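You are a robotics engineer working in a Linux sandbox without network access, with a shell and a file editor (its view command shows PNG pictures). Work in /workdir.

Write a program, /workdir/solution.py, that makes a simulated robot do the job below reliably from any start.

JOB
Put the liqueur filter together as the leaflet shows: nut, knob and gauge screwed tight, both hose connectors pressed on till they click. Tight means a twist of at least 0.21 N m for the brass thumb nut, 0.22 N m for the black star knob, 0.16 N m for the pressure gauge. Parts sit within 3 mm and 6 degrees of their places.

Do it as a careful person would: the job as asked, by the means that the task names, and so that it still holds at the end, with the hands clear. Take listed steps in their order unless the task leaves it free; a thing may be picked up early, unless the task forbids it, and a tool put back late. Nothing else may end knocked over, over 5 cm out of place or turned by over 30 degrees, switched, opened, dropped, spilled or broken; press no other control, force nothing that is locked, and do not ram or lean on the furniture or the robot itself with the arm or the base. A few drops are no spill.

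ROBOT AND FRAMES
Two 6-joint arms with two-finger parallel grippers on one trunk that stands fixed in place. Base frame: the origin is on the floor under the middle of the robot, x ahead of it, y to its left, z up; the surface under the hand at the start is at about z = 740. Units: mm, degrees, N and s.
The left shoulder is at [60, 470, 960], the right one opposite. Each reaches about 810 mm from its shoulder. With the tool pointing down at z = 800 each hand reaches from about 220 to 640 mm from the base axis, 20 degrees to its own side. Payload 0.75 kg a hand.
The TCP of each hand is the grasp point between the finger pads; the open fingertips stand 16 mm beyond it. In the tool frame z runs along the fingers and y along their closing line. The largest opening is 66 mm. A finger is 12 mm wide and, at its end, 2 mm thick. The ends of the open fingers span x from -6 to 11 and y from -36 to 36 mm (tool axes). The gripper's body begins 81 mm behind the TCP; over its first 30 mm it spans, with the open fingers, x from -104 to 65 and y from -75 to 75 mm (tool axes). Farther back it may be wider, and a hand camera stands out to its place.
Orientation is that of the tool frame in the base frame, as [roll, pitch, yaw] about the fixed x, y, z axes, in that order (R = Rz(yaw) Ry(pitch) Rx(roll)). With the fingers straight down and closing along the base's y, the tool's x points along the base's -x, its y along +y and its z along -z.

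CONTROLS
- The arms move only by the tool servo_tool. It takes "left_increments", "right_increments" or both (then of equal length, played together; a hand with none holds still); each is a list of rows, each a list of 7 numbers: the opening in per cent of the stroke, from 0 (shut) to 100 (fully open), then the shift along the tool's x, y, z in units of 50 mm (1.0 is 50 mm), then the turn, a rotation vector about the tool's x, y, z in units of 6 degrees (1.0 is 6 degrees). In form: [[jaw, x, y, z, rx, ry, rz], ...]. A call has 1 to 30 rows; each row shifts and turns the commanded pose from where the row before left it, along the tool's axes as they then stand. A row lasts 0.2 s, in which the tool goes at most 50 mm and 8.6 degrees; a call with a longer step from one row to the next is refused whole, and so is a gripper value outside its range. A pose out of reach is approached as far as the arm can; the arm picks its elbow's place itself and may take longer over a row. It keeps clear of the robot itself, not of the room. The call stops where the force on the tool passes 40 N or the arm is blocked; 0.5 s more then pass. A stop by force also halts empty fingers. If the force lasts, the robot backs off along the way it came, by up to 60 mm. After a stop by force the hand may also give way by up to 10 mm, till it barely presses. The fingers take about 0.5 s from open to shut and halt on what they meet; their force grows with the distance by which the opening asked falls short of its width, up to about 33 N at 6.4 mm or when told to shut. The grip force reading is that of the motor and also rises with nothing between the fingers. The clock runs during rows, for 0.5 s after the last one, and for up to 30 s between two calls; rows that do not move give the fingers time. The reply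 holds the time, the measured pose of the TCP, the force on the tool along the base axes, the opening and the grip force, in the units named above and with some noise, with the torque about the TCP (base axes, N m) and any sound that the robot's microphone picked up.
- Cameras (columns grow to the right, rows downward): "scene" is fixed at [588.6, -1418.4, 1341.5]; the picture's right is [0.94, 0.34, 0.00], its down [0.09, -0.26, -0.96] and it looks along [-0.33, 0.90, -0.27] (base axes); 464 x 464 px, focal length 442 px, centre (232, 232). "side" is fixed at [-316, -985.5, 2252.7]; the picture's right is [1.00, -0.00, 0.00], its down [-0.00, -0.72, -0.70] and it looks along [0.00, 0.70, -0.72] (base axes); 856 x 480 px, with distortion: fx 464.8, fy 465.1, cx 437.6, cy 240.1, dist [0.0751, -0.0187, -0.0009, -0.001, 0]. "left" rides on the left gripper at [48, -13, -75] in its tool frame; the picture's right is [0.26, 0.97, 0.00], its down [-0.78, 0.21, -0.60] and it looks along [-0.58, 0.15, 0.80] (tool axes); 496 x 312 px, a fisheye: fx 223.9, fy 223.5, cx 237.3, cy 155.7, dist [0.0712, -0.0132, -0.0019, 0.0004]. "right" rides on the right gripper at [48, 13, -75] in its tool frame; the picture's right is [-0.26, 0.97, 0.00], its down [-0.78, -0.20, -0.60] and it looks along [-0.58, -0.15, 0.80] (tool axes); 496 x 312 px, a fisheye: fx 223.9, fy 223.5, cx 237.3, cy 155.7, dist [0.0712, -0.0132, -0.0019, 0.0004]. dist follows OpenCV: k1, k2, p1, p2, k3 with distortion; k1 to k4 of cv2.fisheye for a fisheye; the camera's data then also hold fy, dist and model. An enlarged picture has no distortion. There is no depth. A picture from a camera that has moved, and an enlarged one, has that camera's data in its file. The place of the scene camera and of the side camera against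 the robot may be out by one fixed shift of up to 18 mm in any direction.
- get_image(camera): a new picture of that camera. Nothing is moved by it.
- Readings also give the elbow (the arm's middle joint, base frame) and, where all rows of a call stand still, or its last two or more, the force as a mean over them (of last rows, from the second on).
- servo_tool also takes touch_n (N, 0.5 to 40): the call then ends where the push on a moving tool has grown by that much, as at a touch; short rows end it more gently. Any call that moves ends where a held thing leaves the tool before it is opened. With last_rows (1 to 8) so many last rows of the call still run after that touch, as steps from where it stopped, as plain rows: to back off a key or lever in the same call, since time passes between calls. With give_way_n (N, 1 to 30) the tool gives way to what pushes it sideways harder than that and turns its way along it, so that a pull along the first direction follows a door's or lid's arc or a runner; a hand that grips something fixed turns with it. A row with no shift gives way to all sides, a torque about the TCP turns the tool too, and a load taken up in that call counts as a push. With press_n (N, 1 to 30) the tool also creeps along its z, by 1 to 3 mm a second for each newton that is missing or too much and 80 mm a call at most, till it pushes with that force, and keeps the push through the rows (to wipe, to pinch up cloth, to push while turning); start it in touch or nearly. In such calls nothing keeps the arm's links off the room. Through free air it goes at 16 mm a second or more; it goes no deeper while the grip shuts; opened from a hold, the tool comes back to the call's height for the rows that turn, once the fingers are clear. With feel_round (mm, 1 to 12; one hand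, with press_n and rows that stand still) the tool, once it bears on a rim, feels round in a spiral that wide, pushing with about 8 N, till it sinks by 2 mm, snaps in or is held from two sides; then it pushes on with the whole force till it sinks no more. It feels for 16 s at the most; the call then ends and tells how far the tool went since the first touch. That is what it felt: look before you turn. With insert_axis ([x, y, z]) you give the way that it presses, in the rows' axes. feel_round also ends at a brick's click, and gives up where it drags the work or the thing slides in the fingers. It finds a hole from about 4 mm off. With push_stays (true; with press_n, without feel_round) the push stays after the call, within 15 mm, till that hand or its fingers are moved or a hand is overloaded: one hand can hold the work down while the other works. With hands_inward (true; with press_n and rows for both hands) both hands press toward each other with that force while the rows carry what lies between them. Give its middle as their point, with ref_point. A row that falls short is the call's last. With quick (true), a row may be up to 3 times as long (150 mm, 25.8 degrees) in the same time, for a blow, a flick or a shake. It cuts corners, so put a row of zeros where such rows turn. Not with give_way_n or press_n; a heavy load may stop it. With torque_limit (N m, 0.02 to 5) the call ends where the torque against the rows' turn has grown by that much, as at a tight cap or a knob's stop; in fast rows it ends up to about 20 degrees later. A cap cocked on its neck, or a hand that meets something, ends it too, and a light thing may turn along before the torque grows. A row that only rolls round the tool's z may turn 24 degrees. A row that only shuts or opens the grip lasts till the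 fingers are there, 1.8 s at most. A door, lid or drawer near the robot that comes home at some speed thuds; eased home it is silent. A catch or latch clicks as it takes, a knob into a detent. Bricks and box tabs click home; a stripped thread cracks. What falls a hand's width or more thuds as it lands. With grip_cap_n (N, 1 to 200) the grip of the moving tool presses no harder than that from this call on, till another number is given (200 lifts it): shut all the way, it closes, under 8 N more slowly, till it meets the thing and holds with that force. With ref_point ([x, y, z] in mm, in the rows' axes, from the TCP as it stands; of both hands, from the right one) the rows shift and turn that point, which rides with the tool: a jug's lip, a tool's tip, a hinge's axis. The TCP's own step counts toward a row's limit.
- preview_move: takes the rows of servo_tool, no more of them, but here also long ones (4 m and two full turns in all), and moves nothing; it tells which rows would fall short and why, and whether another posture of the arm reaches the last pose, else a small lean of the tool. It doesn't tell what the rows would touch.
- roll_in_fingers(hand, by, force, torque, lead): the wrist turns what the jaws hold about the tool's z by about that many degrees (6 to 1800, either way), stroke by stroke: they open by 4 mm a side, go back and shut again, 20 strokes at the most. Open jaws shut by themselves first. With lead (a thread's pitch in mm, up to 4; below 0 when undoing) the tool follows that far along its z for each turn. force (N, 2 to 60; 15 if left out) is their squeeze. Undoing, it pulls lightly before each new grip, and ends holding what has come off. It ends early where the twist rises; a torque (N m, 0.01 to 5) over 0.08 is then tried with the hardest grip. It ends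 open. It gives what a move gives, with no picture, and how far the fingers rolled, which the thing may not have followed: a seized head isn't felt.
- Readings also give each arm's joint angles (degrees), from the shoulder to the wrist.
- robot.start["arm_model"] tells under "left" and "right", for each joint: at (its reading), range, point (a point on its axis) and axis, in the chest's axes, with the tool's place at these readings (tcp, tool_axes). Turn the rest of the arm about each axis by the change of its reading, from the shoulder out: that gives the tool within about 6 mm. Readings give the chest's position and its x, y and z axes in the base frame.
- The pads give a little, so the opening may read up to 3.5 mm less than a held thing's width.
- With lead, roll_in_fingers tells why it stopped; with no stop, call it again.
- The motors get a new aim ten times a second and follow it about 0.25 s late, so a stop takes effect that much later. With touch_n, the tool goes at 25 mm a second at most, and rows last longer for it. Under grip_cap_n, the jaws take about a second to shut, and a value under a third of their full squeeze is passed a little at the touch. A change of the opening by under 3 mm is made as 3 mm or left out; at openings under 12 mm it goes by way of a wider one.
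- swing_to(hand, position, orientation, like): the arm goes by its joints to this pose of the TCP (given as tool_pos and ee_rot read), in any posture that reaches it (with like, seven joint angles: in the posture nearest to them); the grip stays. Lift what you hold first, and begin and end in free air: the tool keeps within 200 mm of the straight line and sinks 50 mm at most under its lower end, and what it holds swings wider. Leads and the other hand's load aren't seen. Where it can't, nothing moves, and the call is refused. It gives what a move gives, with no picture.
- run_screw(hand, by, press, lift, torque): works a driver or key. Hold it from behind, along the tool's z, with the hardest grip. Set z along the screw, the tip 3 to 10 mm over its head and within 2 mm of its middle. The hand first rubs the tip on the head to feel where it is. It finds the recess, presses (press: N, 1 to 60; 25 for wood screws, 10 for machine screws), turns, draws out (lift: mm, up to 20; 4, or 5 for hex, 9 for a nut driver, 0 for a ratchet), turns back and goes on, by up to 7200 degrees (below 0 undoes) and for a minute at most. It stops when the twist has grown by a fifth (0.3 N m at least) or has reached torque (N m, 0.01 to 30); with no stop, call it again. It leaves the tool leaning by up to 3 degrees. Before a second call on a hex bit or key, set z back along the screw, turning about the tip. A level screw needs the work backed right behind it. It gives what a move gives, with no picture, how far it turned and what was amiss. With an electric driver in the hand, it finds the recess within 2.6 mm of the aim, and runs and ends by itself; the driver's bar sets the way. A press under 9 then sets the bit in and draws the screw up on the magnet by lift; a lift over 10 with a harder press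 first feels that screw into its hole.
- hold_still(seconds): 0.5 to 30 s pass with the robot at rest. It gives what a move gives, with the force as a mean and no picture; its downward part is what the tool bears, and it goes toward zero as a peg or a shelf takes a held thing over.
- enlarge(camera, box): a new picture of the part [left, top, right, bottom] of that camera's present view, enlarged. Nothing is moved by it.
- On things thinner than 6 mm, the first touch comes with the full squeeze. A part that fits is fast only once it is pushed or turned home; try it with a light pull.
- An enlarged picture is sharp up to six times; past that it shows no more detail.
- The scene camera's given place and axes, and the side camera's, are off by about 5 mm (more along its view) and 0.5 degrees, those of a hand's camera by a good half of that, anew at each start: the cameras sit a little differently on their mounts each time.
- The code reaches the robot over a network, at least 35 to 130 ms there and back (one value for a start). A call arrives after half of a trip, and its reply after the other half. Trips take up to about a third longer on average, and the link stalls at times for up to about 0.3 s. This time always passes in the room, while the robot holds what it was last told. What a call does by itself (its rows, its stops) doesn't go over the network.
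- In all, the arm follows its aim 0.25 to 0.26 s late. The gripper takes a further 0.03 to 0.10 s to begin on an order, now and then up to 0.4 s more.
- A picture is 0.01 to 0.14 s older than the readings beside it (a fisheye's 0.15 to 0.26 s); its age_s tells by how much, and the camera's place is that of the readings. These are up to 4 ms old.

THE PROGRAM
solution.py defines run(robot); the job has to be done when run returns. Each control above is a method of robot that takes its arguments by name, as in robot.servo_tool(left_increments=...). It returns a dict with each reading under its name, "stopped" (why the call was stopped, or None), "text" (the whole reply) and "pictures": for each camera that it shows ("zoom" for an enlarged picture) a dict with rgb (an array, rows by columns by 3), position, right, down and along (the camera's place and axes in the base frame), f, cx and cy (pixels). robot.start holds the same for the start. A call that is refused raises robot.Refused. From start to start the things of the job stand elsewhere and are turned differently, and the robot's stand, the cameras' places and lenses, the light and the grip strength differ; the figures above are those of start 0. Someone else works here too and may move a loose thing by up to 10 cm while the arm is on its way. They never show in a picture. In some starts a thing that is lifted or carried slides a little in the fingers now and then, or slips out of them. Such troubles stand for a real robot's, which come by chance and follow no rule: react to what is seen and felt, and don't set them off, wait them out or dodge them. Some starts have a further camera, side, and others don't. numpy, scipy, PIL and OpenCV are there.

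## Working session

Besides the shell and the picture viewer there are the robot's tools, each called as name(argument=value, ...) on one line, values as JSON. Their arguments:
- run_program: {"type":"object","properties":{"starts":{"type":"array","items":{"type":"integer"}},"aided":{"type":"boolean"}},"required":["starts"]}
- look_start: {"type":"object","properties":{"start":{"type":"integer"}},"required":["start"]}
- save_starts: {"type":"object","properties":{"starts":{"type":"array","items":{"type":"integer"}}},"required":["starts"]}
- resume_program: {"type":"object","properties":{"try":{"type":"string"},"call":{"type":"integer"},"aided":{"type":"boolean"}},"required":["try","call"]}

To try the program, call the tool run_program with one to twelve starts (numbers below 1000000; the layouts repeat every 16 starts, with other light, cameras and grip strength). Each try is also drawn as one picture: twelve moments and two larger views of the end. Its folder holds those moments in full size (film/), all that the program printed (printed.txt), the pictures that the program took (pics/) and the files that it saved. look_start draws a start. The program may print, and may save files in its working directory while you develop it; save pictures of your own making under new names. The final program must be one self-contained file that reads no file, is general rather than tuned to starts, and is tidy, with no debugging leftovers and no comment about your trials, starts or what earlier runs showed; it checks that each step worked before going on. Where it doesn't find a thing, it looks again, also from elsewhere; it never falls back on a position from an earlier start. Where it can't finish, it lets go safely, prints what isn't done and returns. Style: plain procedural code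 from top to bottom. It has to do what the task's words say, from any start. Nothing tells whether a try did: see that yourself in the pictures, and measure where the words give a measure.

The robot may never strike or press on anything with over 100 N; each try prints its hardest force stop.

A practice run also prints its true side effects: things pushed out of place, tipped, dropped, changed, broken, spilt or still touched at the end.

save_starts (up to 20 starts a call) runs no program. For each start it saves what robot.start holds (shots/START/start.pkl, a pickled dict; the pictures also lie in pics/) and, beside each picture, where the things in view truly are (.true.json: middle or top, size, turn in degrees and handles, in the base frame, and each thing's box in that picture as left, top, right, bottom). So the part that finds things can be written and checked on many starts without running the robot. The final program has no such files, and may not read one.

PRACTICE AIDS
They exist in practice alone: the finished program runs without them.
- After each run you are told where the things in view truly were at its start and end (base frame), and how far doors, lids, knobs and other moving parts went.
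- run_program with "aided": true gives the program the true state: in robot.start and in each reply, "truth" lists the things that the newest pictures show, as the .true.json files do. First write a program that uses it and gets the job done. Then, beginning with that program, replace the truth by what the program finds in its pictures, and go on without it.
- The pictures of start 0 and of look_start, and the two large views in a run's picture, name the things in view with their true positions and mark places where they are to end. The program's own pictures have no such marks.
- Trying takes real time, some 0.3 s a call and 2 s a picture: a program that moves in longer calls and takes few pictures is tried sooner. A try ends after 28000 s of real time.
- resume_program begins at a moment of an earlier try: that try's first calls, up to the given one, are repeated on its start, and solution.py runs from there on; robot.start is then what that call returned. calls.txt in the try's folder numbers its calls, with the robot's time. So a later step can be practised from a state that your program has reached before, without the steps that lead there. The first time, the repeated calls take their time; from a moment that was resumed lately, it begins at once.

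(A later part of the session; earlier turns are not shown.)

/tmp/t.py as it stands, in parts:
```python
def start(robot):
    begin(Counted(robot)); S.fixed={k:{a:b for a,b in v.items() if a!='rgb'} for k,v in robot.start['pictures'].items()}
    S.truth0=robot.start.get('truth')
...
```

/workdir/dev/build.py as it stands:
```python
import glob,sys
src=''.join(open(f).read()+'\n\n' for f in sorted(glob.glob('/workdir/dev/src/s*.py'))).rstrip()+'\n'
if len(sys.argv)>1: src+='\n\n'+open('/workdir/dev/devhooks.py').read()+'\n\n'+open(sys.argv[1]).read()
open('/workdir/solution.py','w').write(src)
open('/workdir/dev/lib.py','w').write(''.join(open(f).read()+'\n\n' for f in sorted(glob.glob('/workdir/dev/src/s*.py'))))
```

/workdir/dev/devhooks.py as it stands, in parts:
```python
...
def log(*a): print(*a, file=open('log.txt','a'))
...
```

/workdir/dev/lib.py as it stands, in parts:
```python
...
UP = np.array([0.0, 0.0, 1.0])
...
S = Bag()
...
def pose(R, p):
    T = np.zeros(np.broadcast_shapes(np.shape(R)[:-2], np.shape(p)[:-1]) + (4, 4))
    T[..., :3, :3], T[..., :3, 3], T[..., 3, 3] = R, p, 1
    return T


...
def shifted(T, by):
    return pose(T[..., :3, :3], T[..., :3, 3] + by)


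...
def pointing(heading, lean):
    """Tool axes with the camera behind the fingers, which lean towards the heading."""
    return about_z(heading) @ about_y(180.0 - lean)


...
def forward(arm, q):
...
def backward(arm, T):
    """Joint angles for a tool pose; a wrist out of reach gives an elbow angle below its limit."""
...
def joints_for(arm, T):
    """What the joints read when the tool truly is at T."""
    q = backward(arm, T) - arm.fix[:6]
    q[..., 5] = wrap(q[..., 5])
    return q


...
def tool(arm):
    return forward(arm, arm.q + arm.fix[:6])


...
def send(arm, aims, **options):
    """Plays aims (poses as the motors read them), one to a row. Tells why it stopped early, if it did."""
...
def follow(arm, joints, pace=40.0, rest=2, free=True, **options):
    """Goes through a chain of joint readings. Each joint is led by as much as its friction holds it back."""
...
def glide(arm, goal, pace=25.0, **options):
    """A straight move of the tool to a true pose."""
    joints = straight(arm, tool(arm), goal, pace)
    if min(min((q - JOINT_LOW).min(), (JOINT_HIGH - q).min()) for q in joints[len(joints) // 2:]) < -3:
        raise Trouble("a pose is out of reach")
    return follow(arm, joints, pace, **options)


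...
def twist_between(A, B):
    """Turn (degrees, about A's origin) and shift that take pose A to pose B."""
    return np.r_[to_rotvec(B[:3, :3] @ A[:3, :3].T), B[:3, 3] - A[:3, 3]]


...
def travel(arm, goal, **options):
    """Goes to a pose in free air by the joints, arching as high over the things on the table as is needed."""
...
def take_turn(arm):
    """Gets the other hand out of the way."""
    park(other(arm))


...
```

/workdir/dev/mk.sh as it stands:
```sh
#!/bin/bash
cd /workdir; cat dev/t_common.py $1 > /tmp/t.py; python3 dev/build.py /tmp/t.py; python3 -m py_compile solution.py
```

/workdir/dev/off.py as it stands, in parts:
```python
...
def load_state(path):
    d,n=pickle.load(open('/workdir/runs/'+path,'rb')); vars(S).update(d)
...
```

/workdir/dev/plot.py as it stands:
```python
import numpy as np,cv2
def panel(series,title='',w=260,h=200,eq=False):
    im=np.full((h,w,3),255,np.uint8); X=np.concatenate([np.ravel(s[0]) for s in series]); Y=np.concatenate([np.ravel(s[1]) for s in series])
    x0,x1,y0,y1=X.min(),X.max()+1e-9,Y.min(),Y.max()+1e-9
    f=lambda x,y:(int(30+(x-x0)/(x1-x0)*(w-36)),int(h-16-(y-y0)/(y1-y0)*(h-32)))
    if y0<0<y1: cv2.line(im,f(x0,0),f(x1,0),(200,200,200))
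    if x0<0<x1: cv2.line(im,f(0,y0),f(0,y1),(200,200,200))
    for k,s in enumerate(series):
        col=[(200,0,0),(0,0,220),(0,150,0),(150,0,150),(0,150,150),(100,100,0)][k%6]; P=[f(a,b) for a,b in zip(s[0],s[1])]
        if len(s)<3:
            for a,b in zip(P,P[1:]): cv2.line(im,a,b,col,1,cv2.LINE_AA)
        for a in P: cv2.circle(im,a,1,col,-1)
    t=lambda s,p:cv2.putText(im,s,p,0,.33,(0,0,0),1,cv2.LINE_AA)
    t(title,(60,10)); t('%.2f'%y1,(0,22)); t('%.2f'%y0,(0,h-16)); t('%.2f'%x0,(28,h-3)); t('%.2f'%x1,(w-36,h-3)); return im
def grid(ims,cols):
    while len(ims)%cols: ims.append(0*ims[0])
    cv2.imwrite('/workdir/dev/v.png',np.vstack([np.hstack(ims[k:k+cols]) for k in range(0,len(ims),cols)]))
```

View /workdir/dev/v.png

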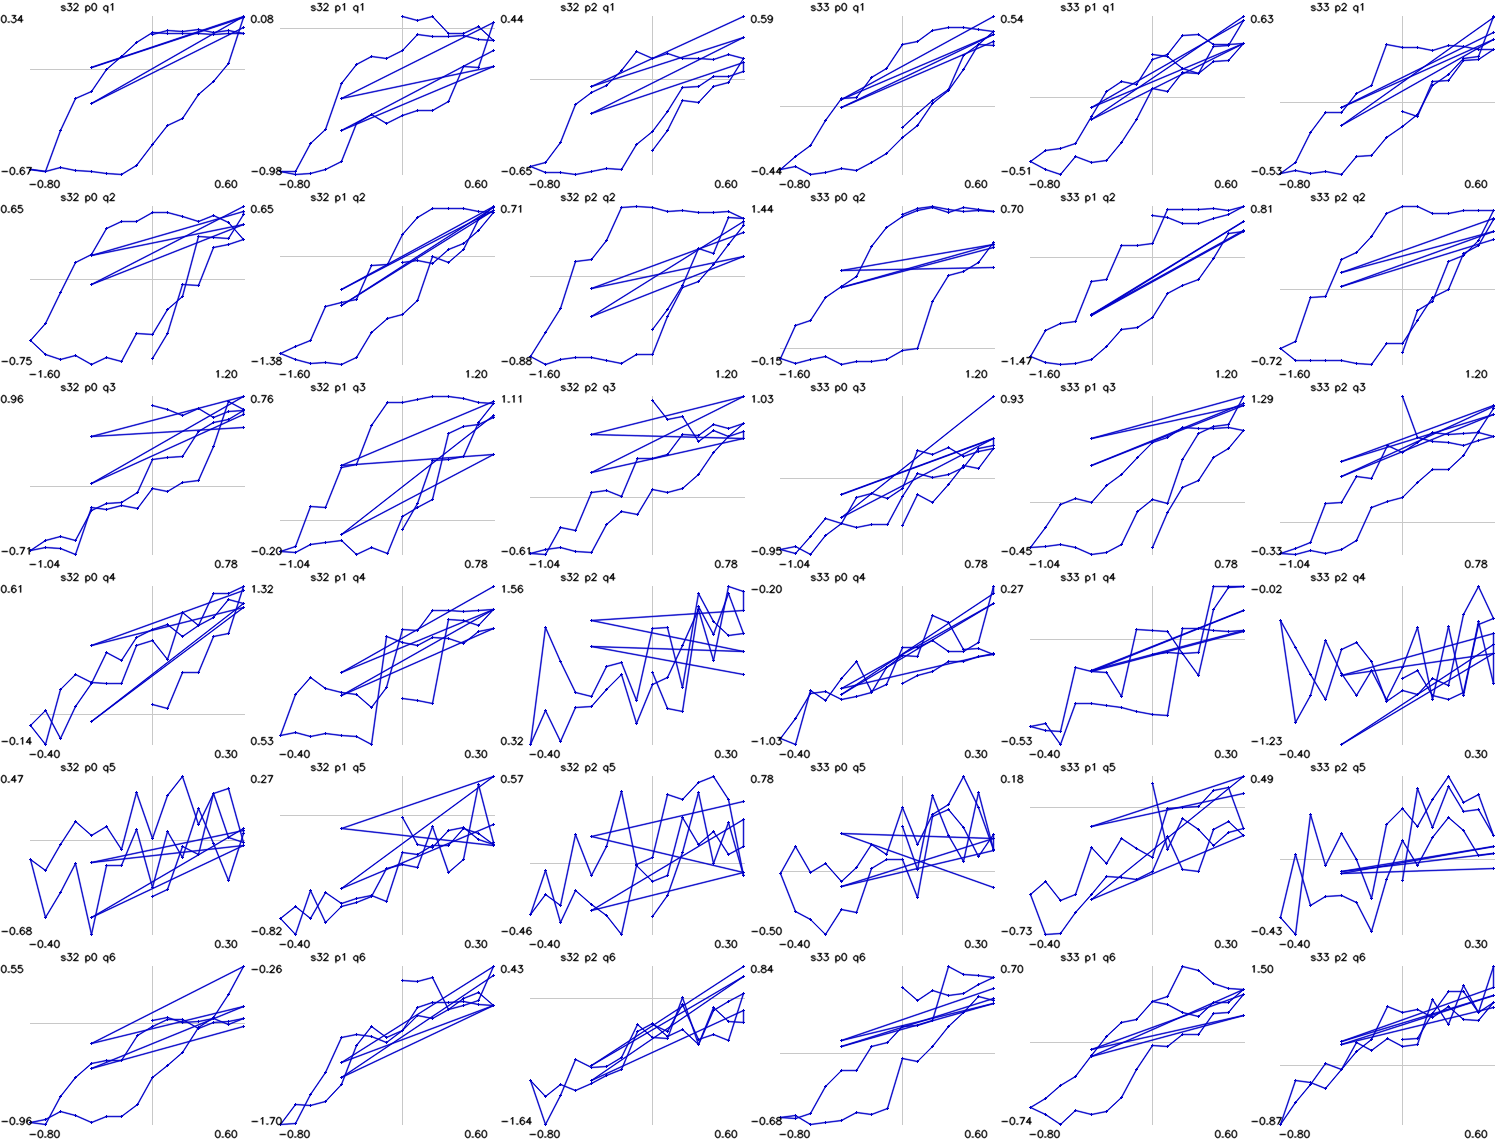

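```bash
cd /workdir; python3 dev/build.py; cat > dev/e2.py <<'E'
from off import *
load_state('018_start32/state_sv.pkl'); arm=S.arms[1]
J=pickle.load(open(f'/workdir/runs/019_start32/joints.pkl','rb'))
for a in (103,):
    seg=J[a:a+42]; T0=forward(arm,seg[0]['q']); A0=forward(arm,seg[0]['aims'][-1])
    for j in seg:
        print((j['aims'][-1]-seg[0]['aims'][-1]),(j['q']-seg[0]['aims'][-1]),twist_between(A0,forward(arm,j['aims'][-1]))[3:],twist_between(A0,forward(arm,j['q'])))
E
cd dev; python3 e2.py; head -30 ../runs/019_start32/calls.txt | cut -c1-300
```

```text
[0. 0. 0. 0. 0. 0.] [-0.49 -0.53  1.06  0.88 -0.35 -0.34] [0. 0. 0.] [ 0.44  0.58 -0.45 -2.19 -4.66 -1.77]
[0.1  0.2  0.13 0.05 0.05 0.1 ] [-0.35 -0.33  0.85  0.6  -0.2  -0.43] [-1.28  0.43 -2.95] [ 0.09  0.52 -0.17 -1.99 -3.76 -2.37]
[0.2  0.4  0.26 0.1  0.1  0.2 ] [-0.14 -0.08  0.88  0.58  0.07 -0.07] [-2.57  0.85 -5.9 ] [-0.05  1.   -0.32 -3.79 -2.76 -5.47]
[0.3  0.6  0.39 0.15 0.15 0.3 ] [-0.16  0.28  0.62  1.4   0.46 -0.53] [-3.87  1.26 -8.84] [ 0.06  1.73 -0.35 -4.69 -1.86 -8.37]
[0.4  0.8  0.52 0.2  0.2  0.4 ] [-0.05  0.23  0.73  1.18  0.   -0.47] [ -5.19   1.65 -11.77] [ 0.16  1.33 -0.1  -4.39 -0.56 -7.77]
[0.5  1.   0.65 0.25 0.25 0.5 ] [-0.02  0.6   0.67  1.51  0.27 -0.55] [ -6.52   2.04 -14.69] [  0.05   1.95  -0.2   -5.49  -0.36 -11.57]
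[0.6  1.2  0.78 0.3  0.3  0.6 ] [ 0.14  0.58  0.8   1.19 -0.07  0.06] [ -7.87   2.41 -17.61] [  0.26   1.71  -0.35  -5.69   0.94 -11.57]
[0.5  1.   0.65 0.25 0.25 0.5 ] [ 0.17  0.66  0.76  1.17  0.42 -0.03] [ -6.52   2.04 -14.69] [ -0.11   2.09  -0.36  -6.69   0.14 -12.77]
[0.4  0.8  0.52 0.2  0.2  0.4 ] [ 0.14  0.65  0.8   1.28  0.57 -0.16] [ -5.19   1.65 -11.77] [ -0.2    2.27  -0.36  -7.19  -0.36 -13.27]
[0.3  0.6  0.39 0.15 0.15 0.3 ] [ 0.14  0.64  0.68  1.5   0.53 -0.6 ] [-3.87  1.26 -8.84] [ -0.16   2.18  -0.06  -6.89   0.44 -12.47]
[0.2  0.4  0.26 0.1  0.1  0.2 ] [0.14 0.67 0.69 0.76 0.42 0.02] [-2.57  0.85 -5.9 ] [ -0.38   1.85  -0.27  -5.79  -0.56 -12.27]
[0.1  0.2  0.13 0.05 0.05 0.1 ] [ 0.18  0.65  0.47  1.24  0.45 -0.52] [-1.28  0.43 -2.95] [ -0.18   1.83   0.04  -5.69   1.04 -10.97]
[ 0. -0. -0.  0.  0. -0.] [ 0.15  0.69  0.43  1.23  0.04 -0.51] [0. 0. 0.] [  0.07   1.51   0.09  -4.49   1.74 -10.37]
[-0.1  -0.2  -0.13 -0.05 -0.05 -0.1 ] [ 0.19  0.71  0.43  0.66 -0.01 -0.34] [ 1.26 -0.44  2.96] [ -0.27   1.23   0.23  -3.89   1.34 -10.17]
[-0.2  -0.4  -0.26 -0.1  -0.1  -0.2 ] [ 0.06  0.7   0.01  0.96  0.47 -0.77] [ 2.51 -0.9   5.94] [-0.31  1.32  0.23 -2.89  0.74 -8.27]
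[-0.3  -0.6  -0.39 -0.15 -0.15 -0.3 ] [-0.04  0.36  0.08  0.93  0.11 -0.89] [ 3.75 -1.37  8.92] [-0.05  0.79  0.33 -1.69  0.54 -4.77]
[-0.4  -0.8  -0.52 -0.2  -0.2  -0.4 ] [-0.09  0.18  0.06  0.69 -0.08 -0.9 ] [ 4.97 -1.85 11.9 ] [-0.02  0.35  0.42 -0.59  0.24 -2.37]
[-0.5  -1.   -0.65 -0.25 -0.25 -0.5 ] [-0.17  0.15 -0.36  0.73  0.19 -0.79] [ 6.18 -2.34 14.9 ] [0.15 0.21 0.17 0.91 0.14 0.23]
[-0.6  -1.2  -0.78 -0.3  -0.3  -0.6 ] [-0.44 -0.32 -0.32  0.97 -0.27 -1.27] [ 7.37 -2.84 17.9 ] [ 0.58 -0.47  0.33  2.91 -0.76  5.33]
[-0.7  -1.4  -0.91 -0.35 -0.35 -0.7 ] [-0.57 -0.56 -0.61  1.24 -0.2  -1.64] [ 8.54 -3.36 20.91] [ 0.83 -0.79  0.39  4.31 -0.86  9.43]
[-0.8  -1.6  -1.04 -0.4  -0.4  -0.8 ] [-0.6  -0.81 -0.61  0.32 -0.33 -1.07] [ 9.71 -3.88 23.93] [ 0.62 -1.46  0.25  5.91 -2.26 12.53]
[-0.7  -1.4  -0.91 -0.35 -0.35 -0.7 ] [-0.64 -0.88 -0.56  0.58 -0.04 -1.27] [ 8.54 -3.36 20.91] [ 0.55 -1.15  0.21  5.01 -2.96 12.23]
[-0.6  -1.2  -0.78 -0.3  -0.3  -0.6 ] [-0.64 -0.84 -0.54  0.34 -0.38 -1.12] [ 7.37 -2.84 17.9 ] [ 0.62 -1.46  0.25  5.91 -2.66 12.43]
[-0.5  -1.   -0.65 -0.25 -0.25 -0.5 ] [-0.65 -0.81 -0.59  0.6  -0.18 -1.2 ] [ 6.18 -2.34 14.9 ] [ 0.67 -1.2   0.17  5.41 -2.66 12.03]
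[-0.4  -0.8  -0.52 -0.2  -0.2  -0.4 ] [-0.63 -0.81 -0.6   0.62 -0.26 -1.1 ] [ 4.97 -1.85 11.9 ] [ 0.79 -1.26  0.12  5.51 -2.26 12.23]
[-0.3  -0.6  -0.39 -0.15 -0.15 -0.3 ] [-0.61 -0.84 -0.29  0.74 -0.34 -1.  ] [ 3.75 -1.37  8.92] [ 0.85 -1.    0.03  4.21 -2.46 10.53]
[-0.2  -0.4  -0.26 -0.1  -0.1  -0.2 ] [-0.62 -0.88 -0.15  0.86 -0.46 -0.93] [ 2.51 -0.9   5.94] [ 0.99 -0.93 -0.06  3.81 -2.46 10.03]
[-0.1  -0.2  -0.13 -0.05 -0.05 -0.1 ] [-0.45 -0.78 -0.18  0.48 -0.01 -0.43] [ 1.26 -0.44  2.96] [ 0.67 -0.65 -0.27  2.61 -2.46  8.73]
[ 0. -0. -0.  0.  0. -0.] [-0.36 -0.78  0.09  0.79 -0.11 -0.33] [0. 0. 0.] [ 0.88 -0.32 -0.35  0.91 -1.66  6.83]
[0.1  0.2  0.13 0.05 0.05 0.1 ] [-0.22 -0.4   0.06  0.84 -0.07 -0.49] [-1.28  0.43 -2.95] [ 0.63  0.   -0.11  0.11 -0.46  3.23]
[0.2  0.4  0.26 0.1  0.1  0.2 ] [-0.06 -0.11  0.1   1.09  0.3  -0.4 ] [-2.57  0.85 -5.9 ] [ 0.47  0.7  -0.2  -2.09  0.34 -0.67]
[0.3  0.6  0.39 0.15 0.15 0.3 ] [-0.05 -0.05  0.26  1.38  0.13 -0.6 ] [-3.87  1.26 -8.84] [ 0.57  0.87 -0.09 -2.79  0.84 -2.17]
[0.4  0.8  0.52 0.2  0.2  0.4 ] [ 0.02  0.12  0.5   0.98  0.21 -0.11] [ -5.19   1.65 -11.77] [ 0.25  1.15 -0.3  -3.89 -0.06 -5.37]
[0.5  1.   0.65 0.25 0.25 0.5 ] [ 0.02  0.32  0.66  1.56  0.06 -0.3 ] [ -6.52   2.04 -14.69] [ 0.5   1.61 -0.34 -5.09  0.64 -8.47]
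[0.6  1.2  0.78 0.3  0.3  0.6 ] [ 0.05  0.52  0.72  1.52  0.11 -0.31] [ -7.87   2.41 -17.61] [  0.29   1.84  -0.29  -5.69   0.54 -10.87]
[0.6  1.2  0.78 0.3  0.3  0.6 ] [ 0.12  0.56  0.65  1.37  0.29 -0.15] [ -7.87   2.41 -17.61] [  0.17   1.89  -0.35  -5.89   0.64 -10.97]
[0.6  1.2  0.78 0.3  0.3  0.6 ] [ 0.12  0.56  0.65  1.37  0.29 -0.15] [ -7.87   2.41 -17.61] [  0.17   1.89  -0.35  -5.89   0.64 -10.97]
[0.6  1.2  0.78 0.3  0.3  0.6 ] [ 0.12  0.56  0.65  1.37  0.29 -0.15] [ -7.87   2.41 -17.61] [  0.17   1.89  -0.35  -5.89   0.64 -10.97]
[-0.4  -0.8  -0.52 -0.2  -0.2  -0.4 ] [-0.23 -0.4   0.69  1.29 -0.3  -1.06] [ 4.97 -1.85 11.9 ] [ 0.48  0.49  0.25 -2.49 -0.96 -0.77]
[0.6  1.2  0.78 0.3  0.3  0.6 ] [ 0.29  0.2   1.11  1.05 -0.06  0.29] [ -7.87   2.41 -17.61] [ 0.3   1.62 -0.34 -7.29  1.24 -9.77]
[-0.4  -0.8  -0.52 -0.2  -0.2  -0.4 ] [-0.05 -0.12  0.28  1.09  0.18 -0.88] [ 4.97 -1.85 11.9 ] [ 0.19  0.68  0.24 -2.59  0.24 -1.57]
[0.6  1.2  0.78 0.3  0.3  0.6 ] [0.44 0.45 0.65 0.87 0.41 0.43] [ -7.87   2.41 -17.61] [ 0.06  1.73 -0.35 -6.99  2.34 -9.87]
1 3.4 s servo_tool
2 5.6 s servo_tool
3 5.7 s get_image
4 12.3 s servo_tool
5 13.3 s servo_tool
6 13.3 s get_image
7 13.4 s enlarge
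8 13.5 s enlarge
9 16.5 s servo_tool
10 16.6 s get_image
11 16.7 s enlarge
12 20.1 s servo_tool
13 20.1 s get_image
14 20.2 s enlarge
15 22.6 s servo_tool
16 22.7 s get_image
17 22.8 s enlarge
18 22.9 s enlarge
19 28.1 s servo_tool
20 28.2 s get_image
21 28.2 s enlarge
22 30.4 s servo_tool
23 30.5 s get_image
24 30.6 s enlarge
25 33.2 s servo_tool
26 33.3 s get_image
27 33.4 s enlarge
28 33.5 s enlarge
29 36.6 s servo_tool
30 36.7 s get_image
```

```bash
cd /workdir; grep -E "^(BASE|PLAN|HAND|TRUE)" runs/018_start32/log.txt | cut -c1-220; sed -n 60,100p runs/018_start32/log.txt | cut -c1-200
```

```text
PLAN red seal ring left lean -40.0 z6.5 open 26 cost 5.4 stop None
PLAN red seal ring left lean -45.0 z6.5 open 26 cost 5.7 stop None
PLAN red seal ring left lean -45.0 z8.0 open 26 cost 9.0 stop None
HAND True m0.42 s0.92 G[ -0.2 -26.3  12.1] ax[ 0.7   0.01 -0.71] err[ 4.4  4.1 -0.3] tilt 1.1/2 true on base [-226.4  333.8   59. ]
BASE (array([449.8, 114.1, 738.9]), np.float64(-10.0), array([ 0.01, -0.  ])) ([442.0, 110.0, 819.0], -10.0)
HAND True m0.42 s0.91 G[ -0.2 -26.2  12. ] ax[ 0.7   0.02 -0.71] err[7.4 4.5 0.3] tilt 0.4/1 true on base [  0.   0. 172.]
TRUE red seal ring [ 1.   0.2 38. ] tilt 1 yaw -82.0 base [442.0, 110.0, 819.0] -10.0
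TRUE red seal ring [ 1.   0.2 26. ] tilt 0 yaw -82.0 base [442.0, 110.0, 819.0] -10.0
PLAN blue spacer disc left lean 25.0 z6.5 open 64 cost 1.8 stop None
HAND True m0.33 s0.60 G[ 1.6  0.4 17.2] ax[-0.39 -0.   -0.92] err[ 6.   6.5 -3.6] tilt 21.8/21 true on base [138.  173.6  67. ]
BASE (array([450.8, 114.9, 738.9]), np.float64(-10.1), array([0.01, 0.  ])) ([442.0, 110.0, 819.0], -10.0)
HAND True m0.37 s0.64 G[ 1.6  0.4 17.1] ax[-0.39 -0.   -0.92] err[ 6.7  5.4 -1.2] tilt 0.6/0 true on base [  1.    0.2 177. ]
TRUE blue spacer disc [  0.   0. 105.] tilt 1 yaw -112.0 base [442.0, 110.0, 819.0] -10.0
TRUE blue spacer disc [ 0.2 -1.  32. ] tilt 0 yaw -112.0 base [442.0, 110.0, 819.0] -10.0
PLAN brown filter pad left lean 0.0 z8.0 open 64 cost 2.3 stop None
HAND True m0.39 s0.72 G[ 2.1  0.3 16.3] ax[-0.  0. -1.] err[ 5.6  5.4 -2.3] tilt 0.2/0 true on base [  5.1 189.8  66. ]
BASE (array([449.9, 114. , 738.2]), np.float64(-10.3), array([ 0., -0.])) ([442.0, 110.0, 819.0], -10.0)
HAND True m0.40 s0.71 G[ 2.1  0.3 16. ] ax[-0.03  0.01 -1.  ] err[ 7.3  5.7 -1.3] tilt 2.0/1 true on base [  3.1  -0.5 176. ]
TRUE brown filter pad [  1.3  -1.8 118. ] tilt 1 yaw 87.0 base [442.0, 110.0, 819.0] -10.0
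TRUE brown filter pad [ 1.   0.2 42. ] tilt 0 yaw 79.0 base [442.0, 110.0, 819.0] -10.0
PLAN blue spacer disc left lean 0.0 z8.0 open 64 cost 2.1 stop None
HAND True m0.39 s0.67 G[ 1.8  0.3 16.5] ax[-0.03 -0.   -1.  ] err[ 3.5  4.9 -2.8] tilt 1.6/0 true on base [-72.9 407.5  60. ]
BASE (array([450.6, 114.4, 738.2]), np.float64(-10.1), array([ 0., -0.])) ([442.0, 110.0, 819.0], -10.0)
HAND True m0.39 s0.70 G[ 1.7  0.3 16.6] ax[-0.02 -0.   -1.  ] err[ 7.8  5.7 -2.1] tilt 0.3/1 true on base [  1.8   1.3 175. ]
TRUE blue spacer disc [ 0.2 -1.  32. ] tilt 0 yaw -112.0 base [442.0, 110.0, 819.0] -10.0
TRUE blue spacer disc [ 0.2 -1.  52. ] tilt 0 yaw -34.0 base [442.0, 110.0, 819.0] -10.0
PLAN yellow filter pad left lean 0.0 z8.0 open 64 cost 1.6 stop None
HAND True m0.44 s0.72 G[ 0.9  0.3 16.4] ax[ 0.    0.01 -1.  ] err[ 5.3  5.6 -2.8] tilt 0.5/0 true on base [ 71.9 271.6  68. ]
BASE (array([450. , 114.2, 738. ]), np.float64(-10.3), array([ 0., -0.])) ([442.0, 110.0, 819.0], -10.0)
HAND True m0.42 s0.70 G[ 0.8  0.3 18.7] ax[-0.05  0.01 -1.  ] err[ 8.   5.5 -1. ] tilt 3.0/2 true on base [  2.1  -0.6 174. ]
TRUE yellow filter pad [ 0.  0. 98.] tilt 1 yaw 126.0 base [442.0, 110.0, 819.0] -10.0
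TRUE yellow filter pad [ 0.2 -1.  62. ] tilt 0 yaw 126.0 base [442.0, 110.0, 819.0] -10.0
PLAN blue spacer disc left lean 0.0 z8.0 open 64 cost 1.6 stop None
HAND True m0.41 s0.63 G[ 1.5  0.2 19.5] ax[-0.02 -0.   -1.  ] err[ 5.5  5.6 -2.7] tilt 1.7/0 true on base [ 13.5 263.3  71. ]
BASE (array([450.4, 114.4, 738.2]), np.float64(-10.1), array([0., 0.])) ([442.0, 110.0, 819.0], -10.0)
HAND True m0.33 s0.58 G[ 0.6  0.4 19.7] ax[-0.04 -0.   -1.  ] err[ 7.4  5.8 -1.4] tilt 1.6/0 true on base [  1.8   1.3 178. ]
TRUE blue spacer disc [ 1.2 -0.8 74. ] tilt 1 yaw -38.0 base [442.0, 110.0, 819.0] -10.0
TRUE blue spacer disc [ 1.2 -0.8 72. ] tilt 0 yaw -38.0 base [442.0, 110.0, 819.0] -10.0
PLAN white filter pad left lean 0.0 z8.0 open 64 cost 1.6 stop None
HAND True m0.46 s0.74 G[ 1.8  0.3 15.3] ax[-0.  0. -1.] err[ 4.7  5.2 -1.8] tilt 1.1/1 true on base [-67.9 333.3  71. ]
BASE (array([450.2, 114.3, 738.1]), np.float64(-10.3), array([ 0., -0.])) ([442.0, 110.0, 819.0], -10.0)
HAND True m0.32 s0.62 G[ 1.9  0.3 15. ] ax[-0.02  0.01 -1.  ] err[ 8.2  5.5 -1.2] tilt 1.0/1 true on base [  2.8   1.5 177. ]
TRUE white filter pad [ 0.2 -1.  91. ] tilt 0 yaw 48.0 base [442.0, 110.0, 819.0] -10.0
TRUE white filter pad [ 0.2 -1.  82. ] tilt 0 yaw 48.0 base [442.0, 110.0, 819.0] -10.0
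PLAN blue spacer disc left lean -5.0 z8.0 open 64 cost 1.3 stop None
HAND True m0.36 s0.59 G[ 1.   0.3 15.6] ax[ 0.06 -0.   -1.  ] err[ 5.3  5.2 -2.3] tilt 1.7/0 true on base [-78.4 225.8  69. ]
BASE (array([449.9, 114.5, 738.6]), np.float64(-10.0), array([ 0., -0.])) ([442.0, 110.0, 819.0], -10.0)
HAND True m0.39 s0.72 G[ 1.1  0.4 15.4] ax[ 0.06  0.   -1.  ] err[ 7.9  4.8 -1.9] tilt 0.2/2 true on base [  1.3  -1.8 178. ]
TRUE blue spacer disc [  1.2  -0.8 102. ] tilt 2 yaw 49.0 base [442.0, 110.0, 819.0] -10.0
TRUE blue spacer disc [ 0.  0. 92.] tilt 0 yaw 49.0 base [442.0, 110.0, 819.0] -10.0
  148 216s l settle<take<fetch r2 T[137.9 176.   26. ] F[ 1. -0. -1.] Tz-0.04 w64.3  
  149 217s l settle<take<fetch r2 T[136.8 175.7  26.1] F[-1.  0. -1.] Tz-0.06 w64.3  
  150 218s l set_jaw<take<fetch r4 T[136.6 176.   26.8] F[ 0. -0. -0.] Tz0.03 w42.6  
  151 220s l glide<take<fetch r6 P[133.3 174.9  19. ] F[ 0.  0. -2.] Tz0.08 w42.6  
  152 222s l glide<rise<take r6 P[133.5 175.   61.6] F[ 0.  0. -2.] Tz0.06 w42.6  
HAND True m0.33 s0.60 G[ 1.6  0.4 17.2] ax[-0.39 -0.   -0.92] err[ 6.   6.5 -3.6] tilt 21.8/21 true on base [138.  173.6  67. ]
  155 227s l travel<hover<fetch r20 P[-78.5 -80.3 174.3] F[-1.  3. -0.] Tz-0.02 w42.6  
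BASE (array([450.8, 114.9, 738.9]), np.float64(-10.1), array([0.01, 0.  ])) ([442.0, 110.0, 819.0], -10.0)
  157 229s l travel<hover<fetch r6 P[ -1.1   0.3 170.7] F[-2.  2. -0.] Tz-0.04 w42.6  
HAND True m0.37 s0.64 G[ 1.6  0.4 17.1] ax[-0.39 -0.   -0.92] err[ 6.7  5.4 -1.2] tilt 0.6/0 true on base [  1.    0.2 177. ]
  159 230s l glide<line_up<do_washer r4 P[  2.3   0.  164.7] F[ 0. -1.  1.] Tz0.06 w42.6  
  160 232s l settle<line_up<do_washer r3 P[  1.7   1.9 161.5] F[ 1. -0.  1.] Tz0.04 w42.6  
  161 232s l settle<line_up<do_washer r2 P[  1.    1.  160.7] F[ 0. -0.  1.] Tz0.05 w42.6  
  162 236s l glide<lower<do_washer r14 P[  1.3   0.3 119.4] F[0. 0. 1.] Tz-0.00 w42.6  
  163 237s l glide<line_up<do_washer r4 P[  1.    0.4 118.7] F[ 3. -2. -1.] Tz-0.02 w42.6  
  164 239s l glide<lower<do_washer r28 P[ -0.3   0.9 116. ] F[0. 0. 1.] Tz-0.01 w42.6 row 6 (left hand): the force on the tool changed  
  165 241s l glide<lower<do_washer r26 P[ -1.3  -0.7 105.8] F[ 1. -1. -0.] Tz0.02 w42.6 row 6 (left hand): the force on the tool changed  
  166 242s l glide<lower<do_washer r23 P[ -1.3  -0.2 103.7] F[0. 0. 0.] Tz0.03 w42.6 row 4 (left hand): the force on the tool changed  
short 65.07108034828661
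TRUE blue spacer disc [  0.   0. 105.] tilt 1 yaw -112.0 base [442.0, 110.0, 819.0] -10.0
  168 244s l set_jaw<let_go<do_washer r3 T[ -6.3   0.8 125.3] F[-0.  1. -1.] Tz0.02 w52.7  
  169 246s l glide<rise<let_go r9 T[ -3.   -0.1 254.2] F[ 0.  0. -1.] Tz-0.05 w52.7  
TRUE blue spacer disc [ 0.2 -1.  32. ] tilt 0 yaw -112.0 base [442.0, 110.0, 819.0] -10.0
PLAN brown filter pad left lean 0.0 z8.0 open 64 cost 2.3 stop None
  172 252s l travel<take<fetch r15 T[  3.1 184.9  97.3] F[ 0. -0.  1.] Tz0.01 w63.6  
LOOK brown filter pad m0.46 s0.62 moved[-0.2  0.  -0.1] err[ 4.6  4.8 -0. ] tilt 0.0/0 true on base [  6.3 189.   14. ]
  174 253s l glide<take<fetch r5 T[  4.1 188.   42.3] F[0. 0. 1.] Tz-0.02 w63.6  
  175 254s l settle<take<fetch r2 T[  3.1 189.6  42.2] F[ 0. -1.  1.] Tz-0.07 w63.6  
  176 256s l settle<take<fetch r3 T[  3.2 189.6  42.9] F[ 3. -1. -1.] Tz-0.01 w63.6  
  177 258s l glide<take<fetch r7 T[  2.8 189.   29. ] F[-0. -0.  1.] Tz0.03 w63.6  
  178 259s l settle<take<fetch r3 T[  2.9 190.4  28.2] F[-3.  1.  1.] Tz0.01 w63.6  
  179 260s l set_jaw<take<fetch r4 T[  3.4 190.2  28.2] F[-2.  1.  1.] Tz0.02 w42.6  
  180 262s l glide<take<fetch r7 P[  2.2 188.1  19.7] F[ 0. -0. -2.] Tz0.01 w42.6  
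  181 264s l glide<rise<take r6 P[  1.6 189.2  60.7] F[-1.  0. -2.] Tz0.06 w42.6  
HAND True m0.39 s0.72 G[ 2.1  0.3 16.3] ax[-0.  0. -1.] err[ 5.6  5.4 -2.3] tilt 0.2/0 true on base [  5.1 189.8  66. ]
  184 270s l travel<hover<fetch r25 P[-27.   -3.6 200.1] F[-4.  3. -1.] Tz0.00 w42.6  
BASE (array([449.9, 114. , 738.2]), np.float64(-10.3), array([ 0., -0.])) ([442.0, 110.0, 819.0], -10.0)
  186 272s l travel<hover<fetch r4 P[  2.3   1.1 169.4] F[-2.  2. -1.] Tz-0.05 w42.6  
HAND True m0.40 s0.71 G[ 2.1  0.3 16. ] ax[-0.03  0.01 -1.  ] err[ 7.3  5.7 -1.3] tilt 2.0/1 true on base [  3.1  -0.5 176. ]
  188 273s l glide<line_up<do_washer r3 P[  0.    0.1 159.6] F[ 4. -3.  0.] Tz-0.00 w42.6  
  189 277s l glide<lower<do_washer r17 P[  0.9   1.1 121.2] F[ 0. -1.  1.] Tz-0.04 w42.6  
```

```bash
cd /workdir
cat > dev/t_g.py <<'E'
def run(robot):
    global FRICTION
    start(robot); arm=S.arms[1]; take_turn(arm); rng=np.random.default_rng(1); out=[]
    F0=FRICTION.copy()
    for p,lean in (([420,-100,960],0),([540,-150,960],35)):
        T0=pose(pointing(20,lean),p); travel(arm,T0,rest=3)
        for sc in (1,.75,.5):
            FRICTION=F0*sc
            for k in range(5):
                g=shifted(T0,rng.normal(0,(8,8,0))+UP*25); glide(arm,g); m=[tool(arm)[:3,3]-g[:3,3]]
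                g=shifted(g,-UP*25); glide(arm,g,10); m.append(tool(arm)[:3,3]-g[:3,3])
                for n in range(3):
                    follow(arm,[joints_for(arm,g)]); m.append(tool(arm)[:3,3]-g[:3,3])
                g=shifted(g,-UP*10); glide(arm,g,2,free=False); m.append(tool(arm)[:3,3]-g[:3,3])
                out.append((lean,sc,np.array(m)))
    pickle.dump(out,open('m.pkl','wb'))
E
dev/mk.sh dev/t_g.py
```

```text
(no output)
```

run_program(starts=[32,33])

```text
start 32: the program ran to its end; ended at 302 s after 183 calls; force stops 0; side effects: none; picture: runs/020_start32/film.png
truly, at the start (base frame, mm): filter base middle [442.0, 110.0, 819.0], turned -10.0 degrees; red seal ring middle [324.0, 448.0, 748.0], turned 87.0 degrees; blue spacer disc middle [445.0, 523.0, 745.0], turned 116.0 degrees; brown filter pad middle [481.0, 295.0, 754.0], turned -131.0 degrees; blue spacer disc middle [608.0, 257.0, 752.0], turned -98.0 degrees; yellow filter pad middle [560.0, 365.0, 754.0], turned -90.0 degrees; blue spacer disc middle [502.0, 365.0, 754.0], turned -94.0 degrees; white filter pad middle [432.0, 449.0, 754.0], turned -176.0 degrees; blue spacer disc middle [404.0, 347.0, 754.0], turned 118.0 degrees; clear filter bell middle [553.0, -46.0, 804.0], turned 84.0 degrees; brass thumb nut middle [345.0, -177.0, 752.0], turned -72.0 degrees; black star knob middle [415.0, -275.0, 750.0], turned -96.0 degrees; pressure gauge middle [462.0, -86.0, 765.0], turned -40.0 degrees; red hose connector middle [415.0, -155.0, 760.0], turned 19.0 degrees; blue hose connector middle [558.0, -124.0, 760.0], turned -167.0 degrees; fittings board middle [478.0, -125.0, 749.0], turned -90.0 degrees
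truly, at the end (base frame, mm): filter base middle [442.0, 110.0, 819.0], turned -10.0 degrees; red seal ring middle [324.0, 448.0, 748.0], turned 87.0 degrees; blue spacer disc middle [445.0, 523.0, 745.0], turned 116.0 degrees; brown filter pad middle [481.0, 295.0, 754.0], turned -131.0 degrees; blue spacer disc middle [608.0, 257.0, 752.0], turned -98.0 degrees; yellow filter pad middle [560.0, 365.0, 754.0], turned -90.0 degrees; blue spacer disc middle [502.0, 365.0, 754.0], turned -94.0 degrees; white filter pad middle [432.0, 449.0, 754.0], turned -176.0 degrees; blue spacer disc middle [404.0, 347.0, 754.0], turned 118.0 degrees; clear filter bell middle [553.0, -46.0, 804.0], turned 84.0 degrees; brass thumb nut middle [345.0, -177.0, 752.0], turned -72.0 degrees; black star knob middle [415.0, -275.0, 750.0], turned -96.0 degrees; pressure gauge middle [462.0, -86.0, 765.0], turned -40.0 degrees; red hose connector middle [415.0, -155.0, 760.0], turned 19.0 degrees; blue hose connector middle [558.0, -124.0, 760.0], turned -167.0 degrees; fittings board middle [478.0, -125.0, 749.0], turned -90.0 degrees

start 33: the program ran to its end; ended at 304 s after 183 calls; force stops 0; side effects: none; picture: runs/020_start33/film.png
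truly, at the start (base frame, mm): filter base middle [426.0, -145.0, 819.0], turned 33.0 degrees; red seal ring middle [396.0, 115.0, 753.0], turned -90.0 degrees; blue spacer disc middle [519.0, 185.0, 754.0], turned 167.0 degrees; brown filter pad middle [478.0, 35.0, 754.0], turned -90.0 degrees; blue spacer disc middle [547.0, 10.0, 754.0], turned -62.0 degrees; yellow filter pad middle [538.0, 118.0, 754.0], turned -2.0 degrees; blue spacer disc middle [478.0, 115.0, 754.0], turned -90.0 degrees; white filter pad middle [539.0, 280.0, 745.0], turned -28.0 degrees; blue spacer disc middle [379.0, 0.0, 754.0], turned -57.0 degrees; clear filter bell middle [529.0, -371.0, 804.0], turned -44.0 degrees; brass thumb nut middle [342.0, -356.0, 752.0], turned -83.0 degrees; black star knob middle [429.0, -508.0, 750.0], turned 62.0 degrees; pressure gauge middle [413.0, -265.0, 760.0], turned -179.0 degrees; red hose connector middle [424.0, -388.0, 760.0], turned -38.0 degrees; blue hose connector middle [474.0, -235.0, 751.0], turned -66.0 degrees; fittings board middle [478.0, -375.0, 749.0], turned -90.0 degrees
truly, at the end (base frame, mm): filter base middle [426.0, -145.0, 819.0], turned 33.0 degrees; red seal ring middle [396.0, 115.0, 753.0], turned -90.0 degrees; blue spacer disc middle [519.0, 185.0, 754.0], turned 167.0 degrees; brown filter pad middle [478.0, 35.0, 754.0], turned -90.0 degrees; blue spacer disc middle [547.0, 10.0, 754.0], turned -62.0 degrees; yellow filter pad middle [538.0, 118.0, 754.0], turned -2.0 degrees; blue spacer disc middle [478.0, 115.0, 754.0], turned -90.0 degrees; white filter pad middle [539.0, 280.0, 745.0], turned -28.0 degrees; blue spacer disc middle [379.0, 0.0, 754.0], turned -57.0 degrees; clear filter bell middle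 [529.0, -371.0, 804.0], turned -44.0 degrees; brass thumb nut middle [342.0, -356.0, 752.0], turned -83.0 degrees; black star knob middle [429.0, -508.0, 750.0], turned 62.0 degrees; pressure gauge middle [413.0, -265.0, 760.0], turned -179.0 degrees; red hose connector middle [424.0, -388.0, 760.0], turned -38.0 degrees; blue hose connector middle [474.0, -235.0, 751.0], turned -66.0 degrees; leaflet middle [772.0, -124.0, 873.0], turned -84.0 degrees
```

```bash
cd /workdir; cat > dev/e3.py <<'E'
import pickle,numpy as np,sys
np.set_printoptions(suppress=True,precision=1,linewidth=200)
import glob
O=sum([pickle.load(open(f,'rb')) for f in glob.glob(sys.argv[1])],[])
for sc in sorted({o[1] for o in O}):
    M=np.array([o[2] for o in O if o[1]==sc]); print(sc,'xy rms',np.sqrt((M[...,:2]**2).sum(-1).mean(0)),'z rms',np.sqrt((M[...,2]**2).mean(0)),'z mean',M[...,2].mean(0),'last step xy',np.sqrt(((M[:,-1]-M[:,-2])[:,:2]**2).sum(-1).mean()).round(2))
E
python3 dev/e3.py 'runs/020*/m.pkl'
```

```text
0.5 xy rms [2.3 2.2 1.1 1.1 1.3 2. ] z rms [6.6 6.7 2.  2.3 2.4 2.4] z mean [-4.4  5.9  0.4 -1.5 -1.7  1.6] last step xy 2.53
0.75 xy rms [2.2 1.9 1.3 1.3 1.3 1.5] z rms [3.6 5.2 1.9 1.8 1.4 2.5] z mean [-2.6  4.3 -0.7 -1.5 -0.7  1.6] last step xy 1.81
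1 xy rms [1.7 1.4 1.4 1.3 1.1 1.2] z rms [2.2 2.5 1.5 1.7 1.2 1.6] z mean [-1.5  2.  -0.5 -0.5 -0.6  0.3] last step xy 1.61
```

```bash
cd /workdir; cat > dev/t_g.py <<'E'
def run(robot):
    start(robot); arm=S.arms[1]; take_turn(arm); out={}
    T0=pose(pointing(20,0),[420,-100,1000]); travel(arm,T0,rest=3); glide(arm,shifted(T0,-10*UP),3)
    def rec(k): out.setdefault(k,[]).append(np.r_[arm.read[:3,3]-arm.aim[:3,3],arm.q-backward(arm,arm.aim),S.reply['t']])
    for step,rows,rest in ((0.02,1,0),(.2,1,0),(.2,5,0),(.2,1,3),(1,1,0),(1,1,3),(1,5,0)):
        for k in range(10):
            A=[shifted(arm.aim,-step*(n+1)*UP) for n in range(rows)]; send(arm,A+A[-1:]*rest); rec((step,rows,rest))
    travel(arm,T0,rest=3); glide(arm,shifted(T0,-10*UP),3)
    for k in range(8):
        send(arm,[arm.aim]*2,press_n=3); log(S.reply['text'][:900] if k<2 else ''); rec('press')
    pickle.dump(out,open('m.pkl','wb'))
E
dev/mk.sh dev/t_g.py
```

```text
(no output)
```

run_program(starts=[32])

```text
start 32: the program ran to its end; ended at 101 s after 83 calls; force stops 0; side effects: none; picture: runs/021_start32/film.png
truly, at the start (base frame, mm): filter base middle [442.0, 110.0, 819.0], turned -10.0 degrees; red seal ring middle [324.0, 448.0, 748.0], turned 87.0 degrees; blue spacer disc middle [445.0, 523.0, 745.0], turned 116.0 degrees; brown filter pad middle [481.0, 295.0, 754.0], turned -131.0 degrees; blue spacer disc middle [608.0, 257.0, 752.0], turned -98.0 degrees; yellow filter pad middle [560.0, 365.0, 754.0], turned -90.0 degrees; blue spacer disc middle [502.0, 365.0, 754.0], turned -94.0 degrees; white filter pad middle [432.0, 449.0, 754.0], turned -176.0 degrees; blue spacer disc middle [404.0, 347.0, 754.0], turned 118.0 degrees;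 clear filter bell middle [553.0, -46.0, 804.0], turned 84.0 degrees; brass thumb nut middle [345.0, -177.0, 752.0], turned -72.0 degrees; black star knob middle [415.0, -275.0, 750.0], turned -96.0 degrees; pressure gauge middle [462.0, -86.0, 765.0], turned -40.0 degrees; red hose connector middle [415.0, -155.0, 760.0], turned 19.0 degrees; blue hose connector middle [558.0, -124.0, 760.0], turned -167.0 degrees; fittings board middle [478.0, -125.0, 749.0], turned -90.0 degrees
truly, at the end (base frame, mm): filter base middle [442.0, 110.0, 819.0], turned -10.0 degrees; red seal ring middle [324.0, 448.0, 748.0], turned 87.0 degrees; blue spacer disc middle [445.0, 523.0, 745.0], turned 116.0 degrees; brown filter pad middle [481.0, 295.0, 754.0], turned -131.0 degrees; blue spacer disc middle [608.0, 257.0, 752.0], turned -98.0 degrees; yellow filter pad middle [560.0, 365.0, 754.0], turned -90.0 degrees; blue spacer disc middle [502.0, 365.0, 754.0], turned -94.0 degrees; white filter pad middle [432.0, 449.0, 754.0], turned -176.0 degrees; blue spacer disc middle [404.0, 347.0, 754.0], turned 118.0 degrees; clear filter bell middle [553.0, -46.0, 804.0], turned 84.0 degrees; brass thumb nut middle [345.0, -177.0, 752.0], turned -72.0 degrees; black star knob middle [415.0, -275.0, 750.0], turned -96.0 degrees; pressure gauge middle [462.0, -86.0, 765.0], turned -40.0 degrees; red hose connector middle [415.0, -155.0, 760.0], turned 19.0 degrees; blue hose connector middle [558.0, -124.0, 760.0], turned -167.0 degrees; fittings board middle [478.0, -125.0, 749.0], turned -90.0 degrees
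```

```bash
cd /workdir; python3 - <<'E'
import pickle,numpy as np
np.set_printoptions(suppress=True,precision=2,linewidth=200)
O=pickle.load(open('runs/021_start32/m.pkl','rb'))
for k,v in O.items():
    v=np.array(v); print(k,np.diff(v[:,:9],axis=0).std(0)/1.41)
print(np.array(O['press']))
print(np.array(O[(0.02,1,0)]))
E
head -40 runs/021_start32/log.txt
```

```text
(0.02, 1, 0) [0.   0.   0.02 0.   0.   0.   0.   0.   0.  ]
(0.2, 1, 0) [0.11 0.07 0.22 0.02 0.01 0.03 0.02 0.05 0.04]
(0.2, 5, 0) [0.27 0.24 0.67 0.01 0.03 0.17 0.02 0.11 0.01]
(0.2, 1, 3) [0.07 0.08 0.3  0.01 0.02 0.08 0.03 0.06 0.01]
(1, 1, 0) [0.2  0.25 0.77 0.01 0.01 0.15 0.03 0.08 0.05]
(1, 1, 3) [0.09 0.11 0.37 0.02 0.05 0.12 0.04 0.12 0.03]
(1, 5, 0) [0.15 0.2  0.78 0.01 0.05 0.12 0.03 0.07 0.02]
press [0.18 0.22 0.4  0.01 0.05 0.15 0.02 0.11 0.01]
[[  3.81  -1.06  -9.33  -0.41   1.08  -0.08   0.06  -0.3    0.04  93.8 ]
 [  4.01  -0.86 -13.43  -0.41   1.13   0.62   0.06  -1.05   0.04  94.8 ]
 [  3.91  -0.86 -17.23  -0.4    1.1    1.4    0.06  -1.8    0.05  95.8 ]
 [  3.81  -0.76 -21.23  -0.4    0.98   2.38   0.11  -2.79   0.05  96.7 ]
 [  3.51  -1.36 -25.43  -0.41   0.95   3.23   0.06  -3.47   0.05  97.7 ]
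 [  3.91  -0.86 -28.33  -0.42   1.01   3.67   0.11  -4.12   0.04  98.7 ]
 [  3.61  -0.86 -32.23  -0.38   0.92   4.58   0.06  -5.02   0.08  99.7 ]
 [  3.81  -0.76 -34.93  -0.39   1.01   4.94   0.06  -5.47   0.07 100.7 ]]
[[ 0.2   1.24  2.34 -0.02  0.03 -0.51  0.26  0.18  0.04  6.7 ]
 [ 0.2   1.24  2.36 -0.02  0.03 -0.51  0.26  0.18  0.04  7.4 ]
 [ 0.2   1.24  2.38 -0.02  0.03 -0.52  0.26  0.18  0.04  8.2 ]
 [ 0.2   1.24  2.4  -0.02  0.04 -0.52  0.26  0.19  0.04  9.  ]
 [ 0.2   1.24  2.32 -0.02  0.03 -0.5   0.26  0.17  0.04  9.8 ]
 [ 0.2   1.24  2.34 -0.02  0.03 -0.51  0.26  0.18  0.04 10.6 ]
 [ 0.2   1.24  2.36 -0.02  0.03 -0.51  0.26  0.18  0.04 11.4 ]
 [ 0.2   1.24  2.38 -0.02  0.03 -0.51  0.26  0.18  0.04 12.1 ]
 [ 0.2   1.24  2.4  -0.02  0.03 -0.52  0.26  0.19  0.04 13.  ]
 [ 0.2   1.24  2.42 -0.02  0.04 -0.52  0.26  0.19  0.04 13.8 ]]
t: 93.8
left_tool_pos: [290.1, 497.0, 1012.2]
left_ee_rot: [-179.1, 5.3, 179.8]
left_force: [1.8, 0.4, 1.3]
left_mean force: [1.98, 0.04, 1.03]
left_wrist_torque: [0.0, 0.06, -0.01]
left_width: 65.9
left_gripper_force: 0.1
left_joint angles: [-8.1, -26.9, 0.0, 125.3, 1.7, 76.6, -8.7]
left_elbow: [-22.0, 458.1, 1253.8]
right_tool_pos: [420.7, -99.9, 985.7]
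right_ee_rot: [-180.0, 0.1, -160.1]
right_force: [3.9, 4.9, 0.0]
right_mean force: [3.82, 3.7, 0.9]
right_wrist_torque: [-0.05, -0.03, -0.02]
right_width: 65.9
right_gripper_force: 0.1
right_joint angles: [45.7, 33.9, 0.0, 54.3, 0.0, 91.8, 25.8]
right_elbow: [211.1, -314.9, 1176.1]
right joints allow a turn about the tool's z of: [150.0, -200.0]
chest position: [-0.2, -0.2, 960.0]
chest axes: [[1.0, 0.0, 0.0], [0.0, 1.0, 0.0], [0.0, 0.0, 1.0]]
t: 94.8
left_tool_pos: [290.1, 497.0, 1012.2]
left_ee_rot: [-179.1, 5.3, 179.8]
left_force: [1.9, 0.4, 1.7]
left_mean force: [1.58, 0.37, 1.38]
left_wrist_torque: [0.0, 0.01, -0.01]
left_width: 65.9
left_gripper_force: 0.0
left_joint angles: [-8.1, -26.9, 0.0, 125.3, 1.7, 76.6, -8.7]
left_elbow: [-22.0, 458.1, 1253.8]
right_tool_pos: [420.9, -99.7, 981.6]
right_ee_rot: [-180.0, 0.1, -160.1]
right_force: [4.8, 3.6, 1.3]
right_mean force: [4.26, 3.93, 0.81]
right_wrist_torque: [-0.03, -0.03, -0.05]
right_width: 65.9
right_gripper_force: 0.1
right_joint angles: [45.7, 33.9, 0.0, 55.1, 0.0, 90.9, 25.8]
```

```bash
cd /workdir; cat > dev/t_g.py <<'E'
def run(robot):
    start(robot); arm=S.arms[1]; take_turn(arm); out={}
    T0=pose(pointing(20,0),[420,-100,1000])
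    def rec(k): out.setdefault(k,[]).append(np.r_[arm.read[:3,3]-arm.aim[:3,3],arm.q-backward(arm,arm.aim),S.reply['t']])
    d=np.array([.1,.2,.13,.05,.05,.1])
    tests={'z3':(lambda T,s:shifted(T,-3*s*UP),[1]),'z3tail':(lambda T,s:shifted(T,-3*s*UP),[.88,.98,1]),
      'y3':(lambda T,s:shifted(T,[0,3*s,0]),[1]),'y1':(lambda T,s:shifted(T,[0,s,0]),[1]),'y3tail':(lambda T,s:shifted(T,[0,3*s,0]),[.88,.98,1]),
      'wrist':(lambda T,s:forward(arm,backward(arm,T)+s*d*[0,0,0,1,1,0]),[1]),
      'all':(lambda T,s:forward(arm,backward(arm,T)+s*d),[1]),'alltail':(lambda T,s:forward(arm,backward(arm,T)+s*d),[.88,.98,1]),'allslow':(lambda T,s:forward(arm,backward(arm,T)+s*d),np.arange(1,7)/6),
      'z10':(lambda T,s:shifted(T,-10*s*UP),[1]),'z10tail':(lambda T,s:shifted(T,-10*s*UP),[.7,.92,.98,.997,1])}
    for name,(f,shares) in tests.items():
        travel(arm,T0,rest=3); send(arm,[f(arm.aim,3)])
        for k in range(9):
            send(arm,[f(arm.aim,s) for s in shares]); rec(name)
    pickle.dump(out,open('m.pkl','wb'))
E
dev/mk.sh dev/t_g.py
```

```text
(no output)
```

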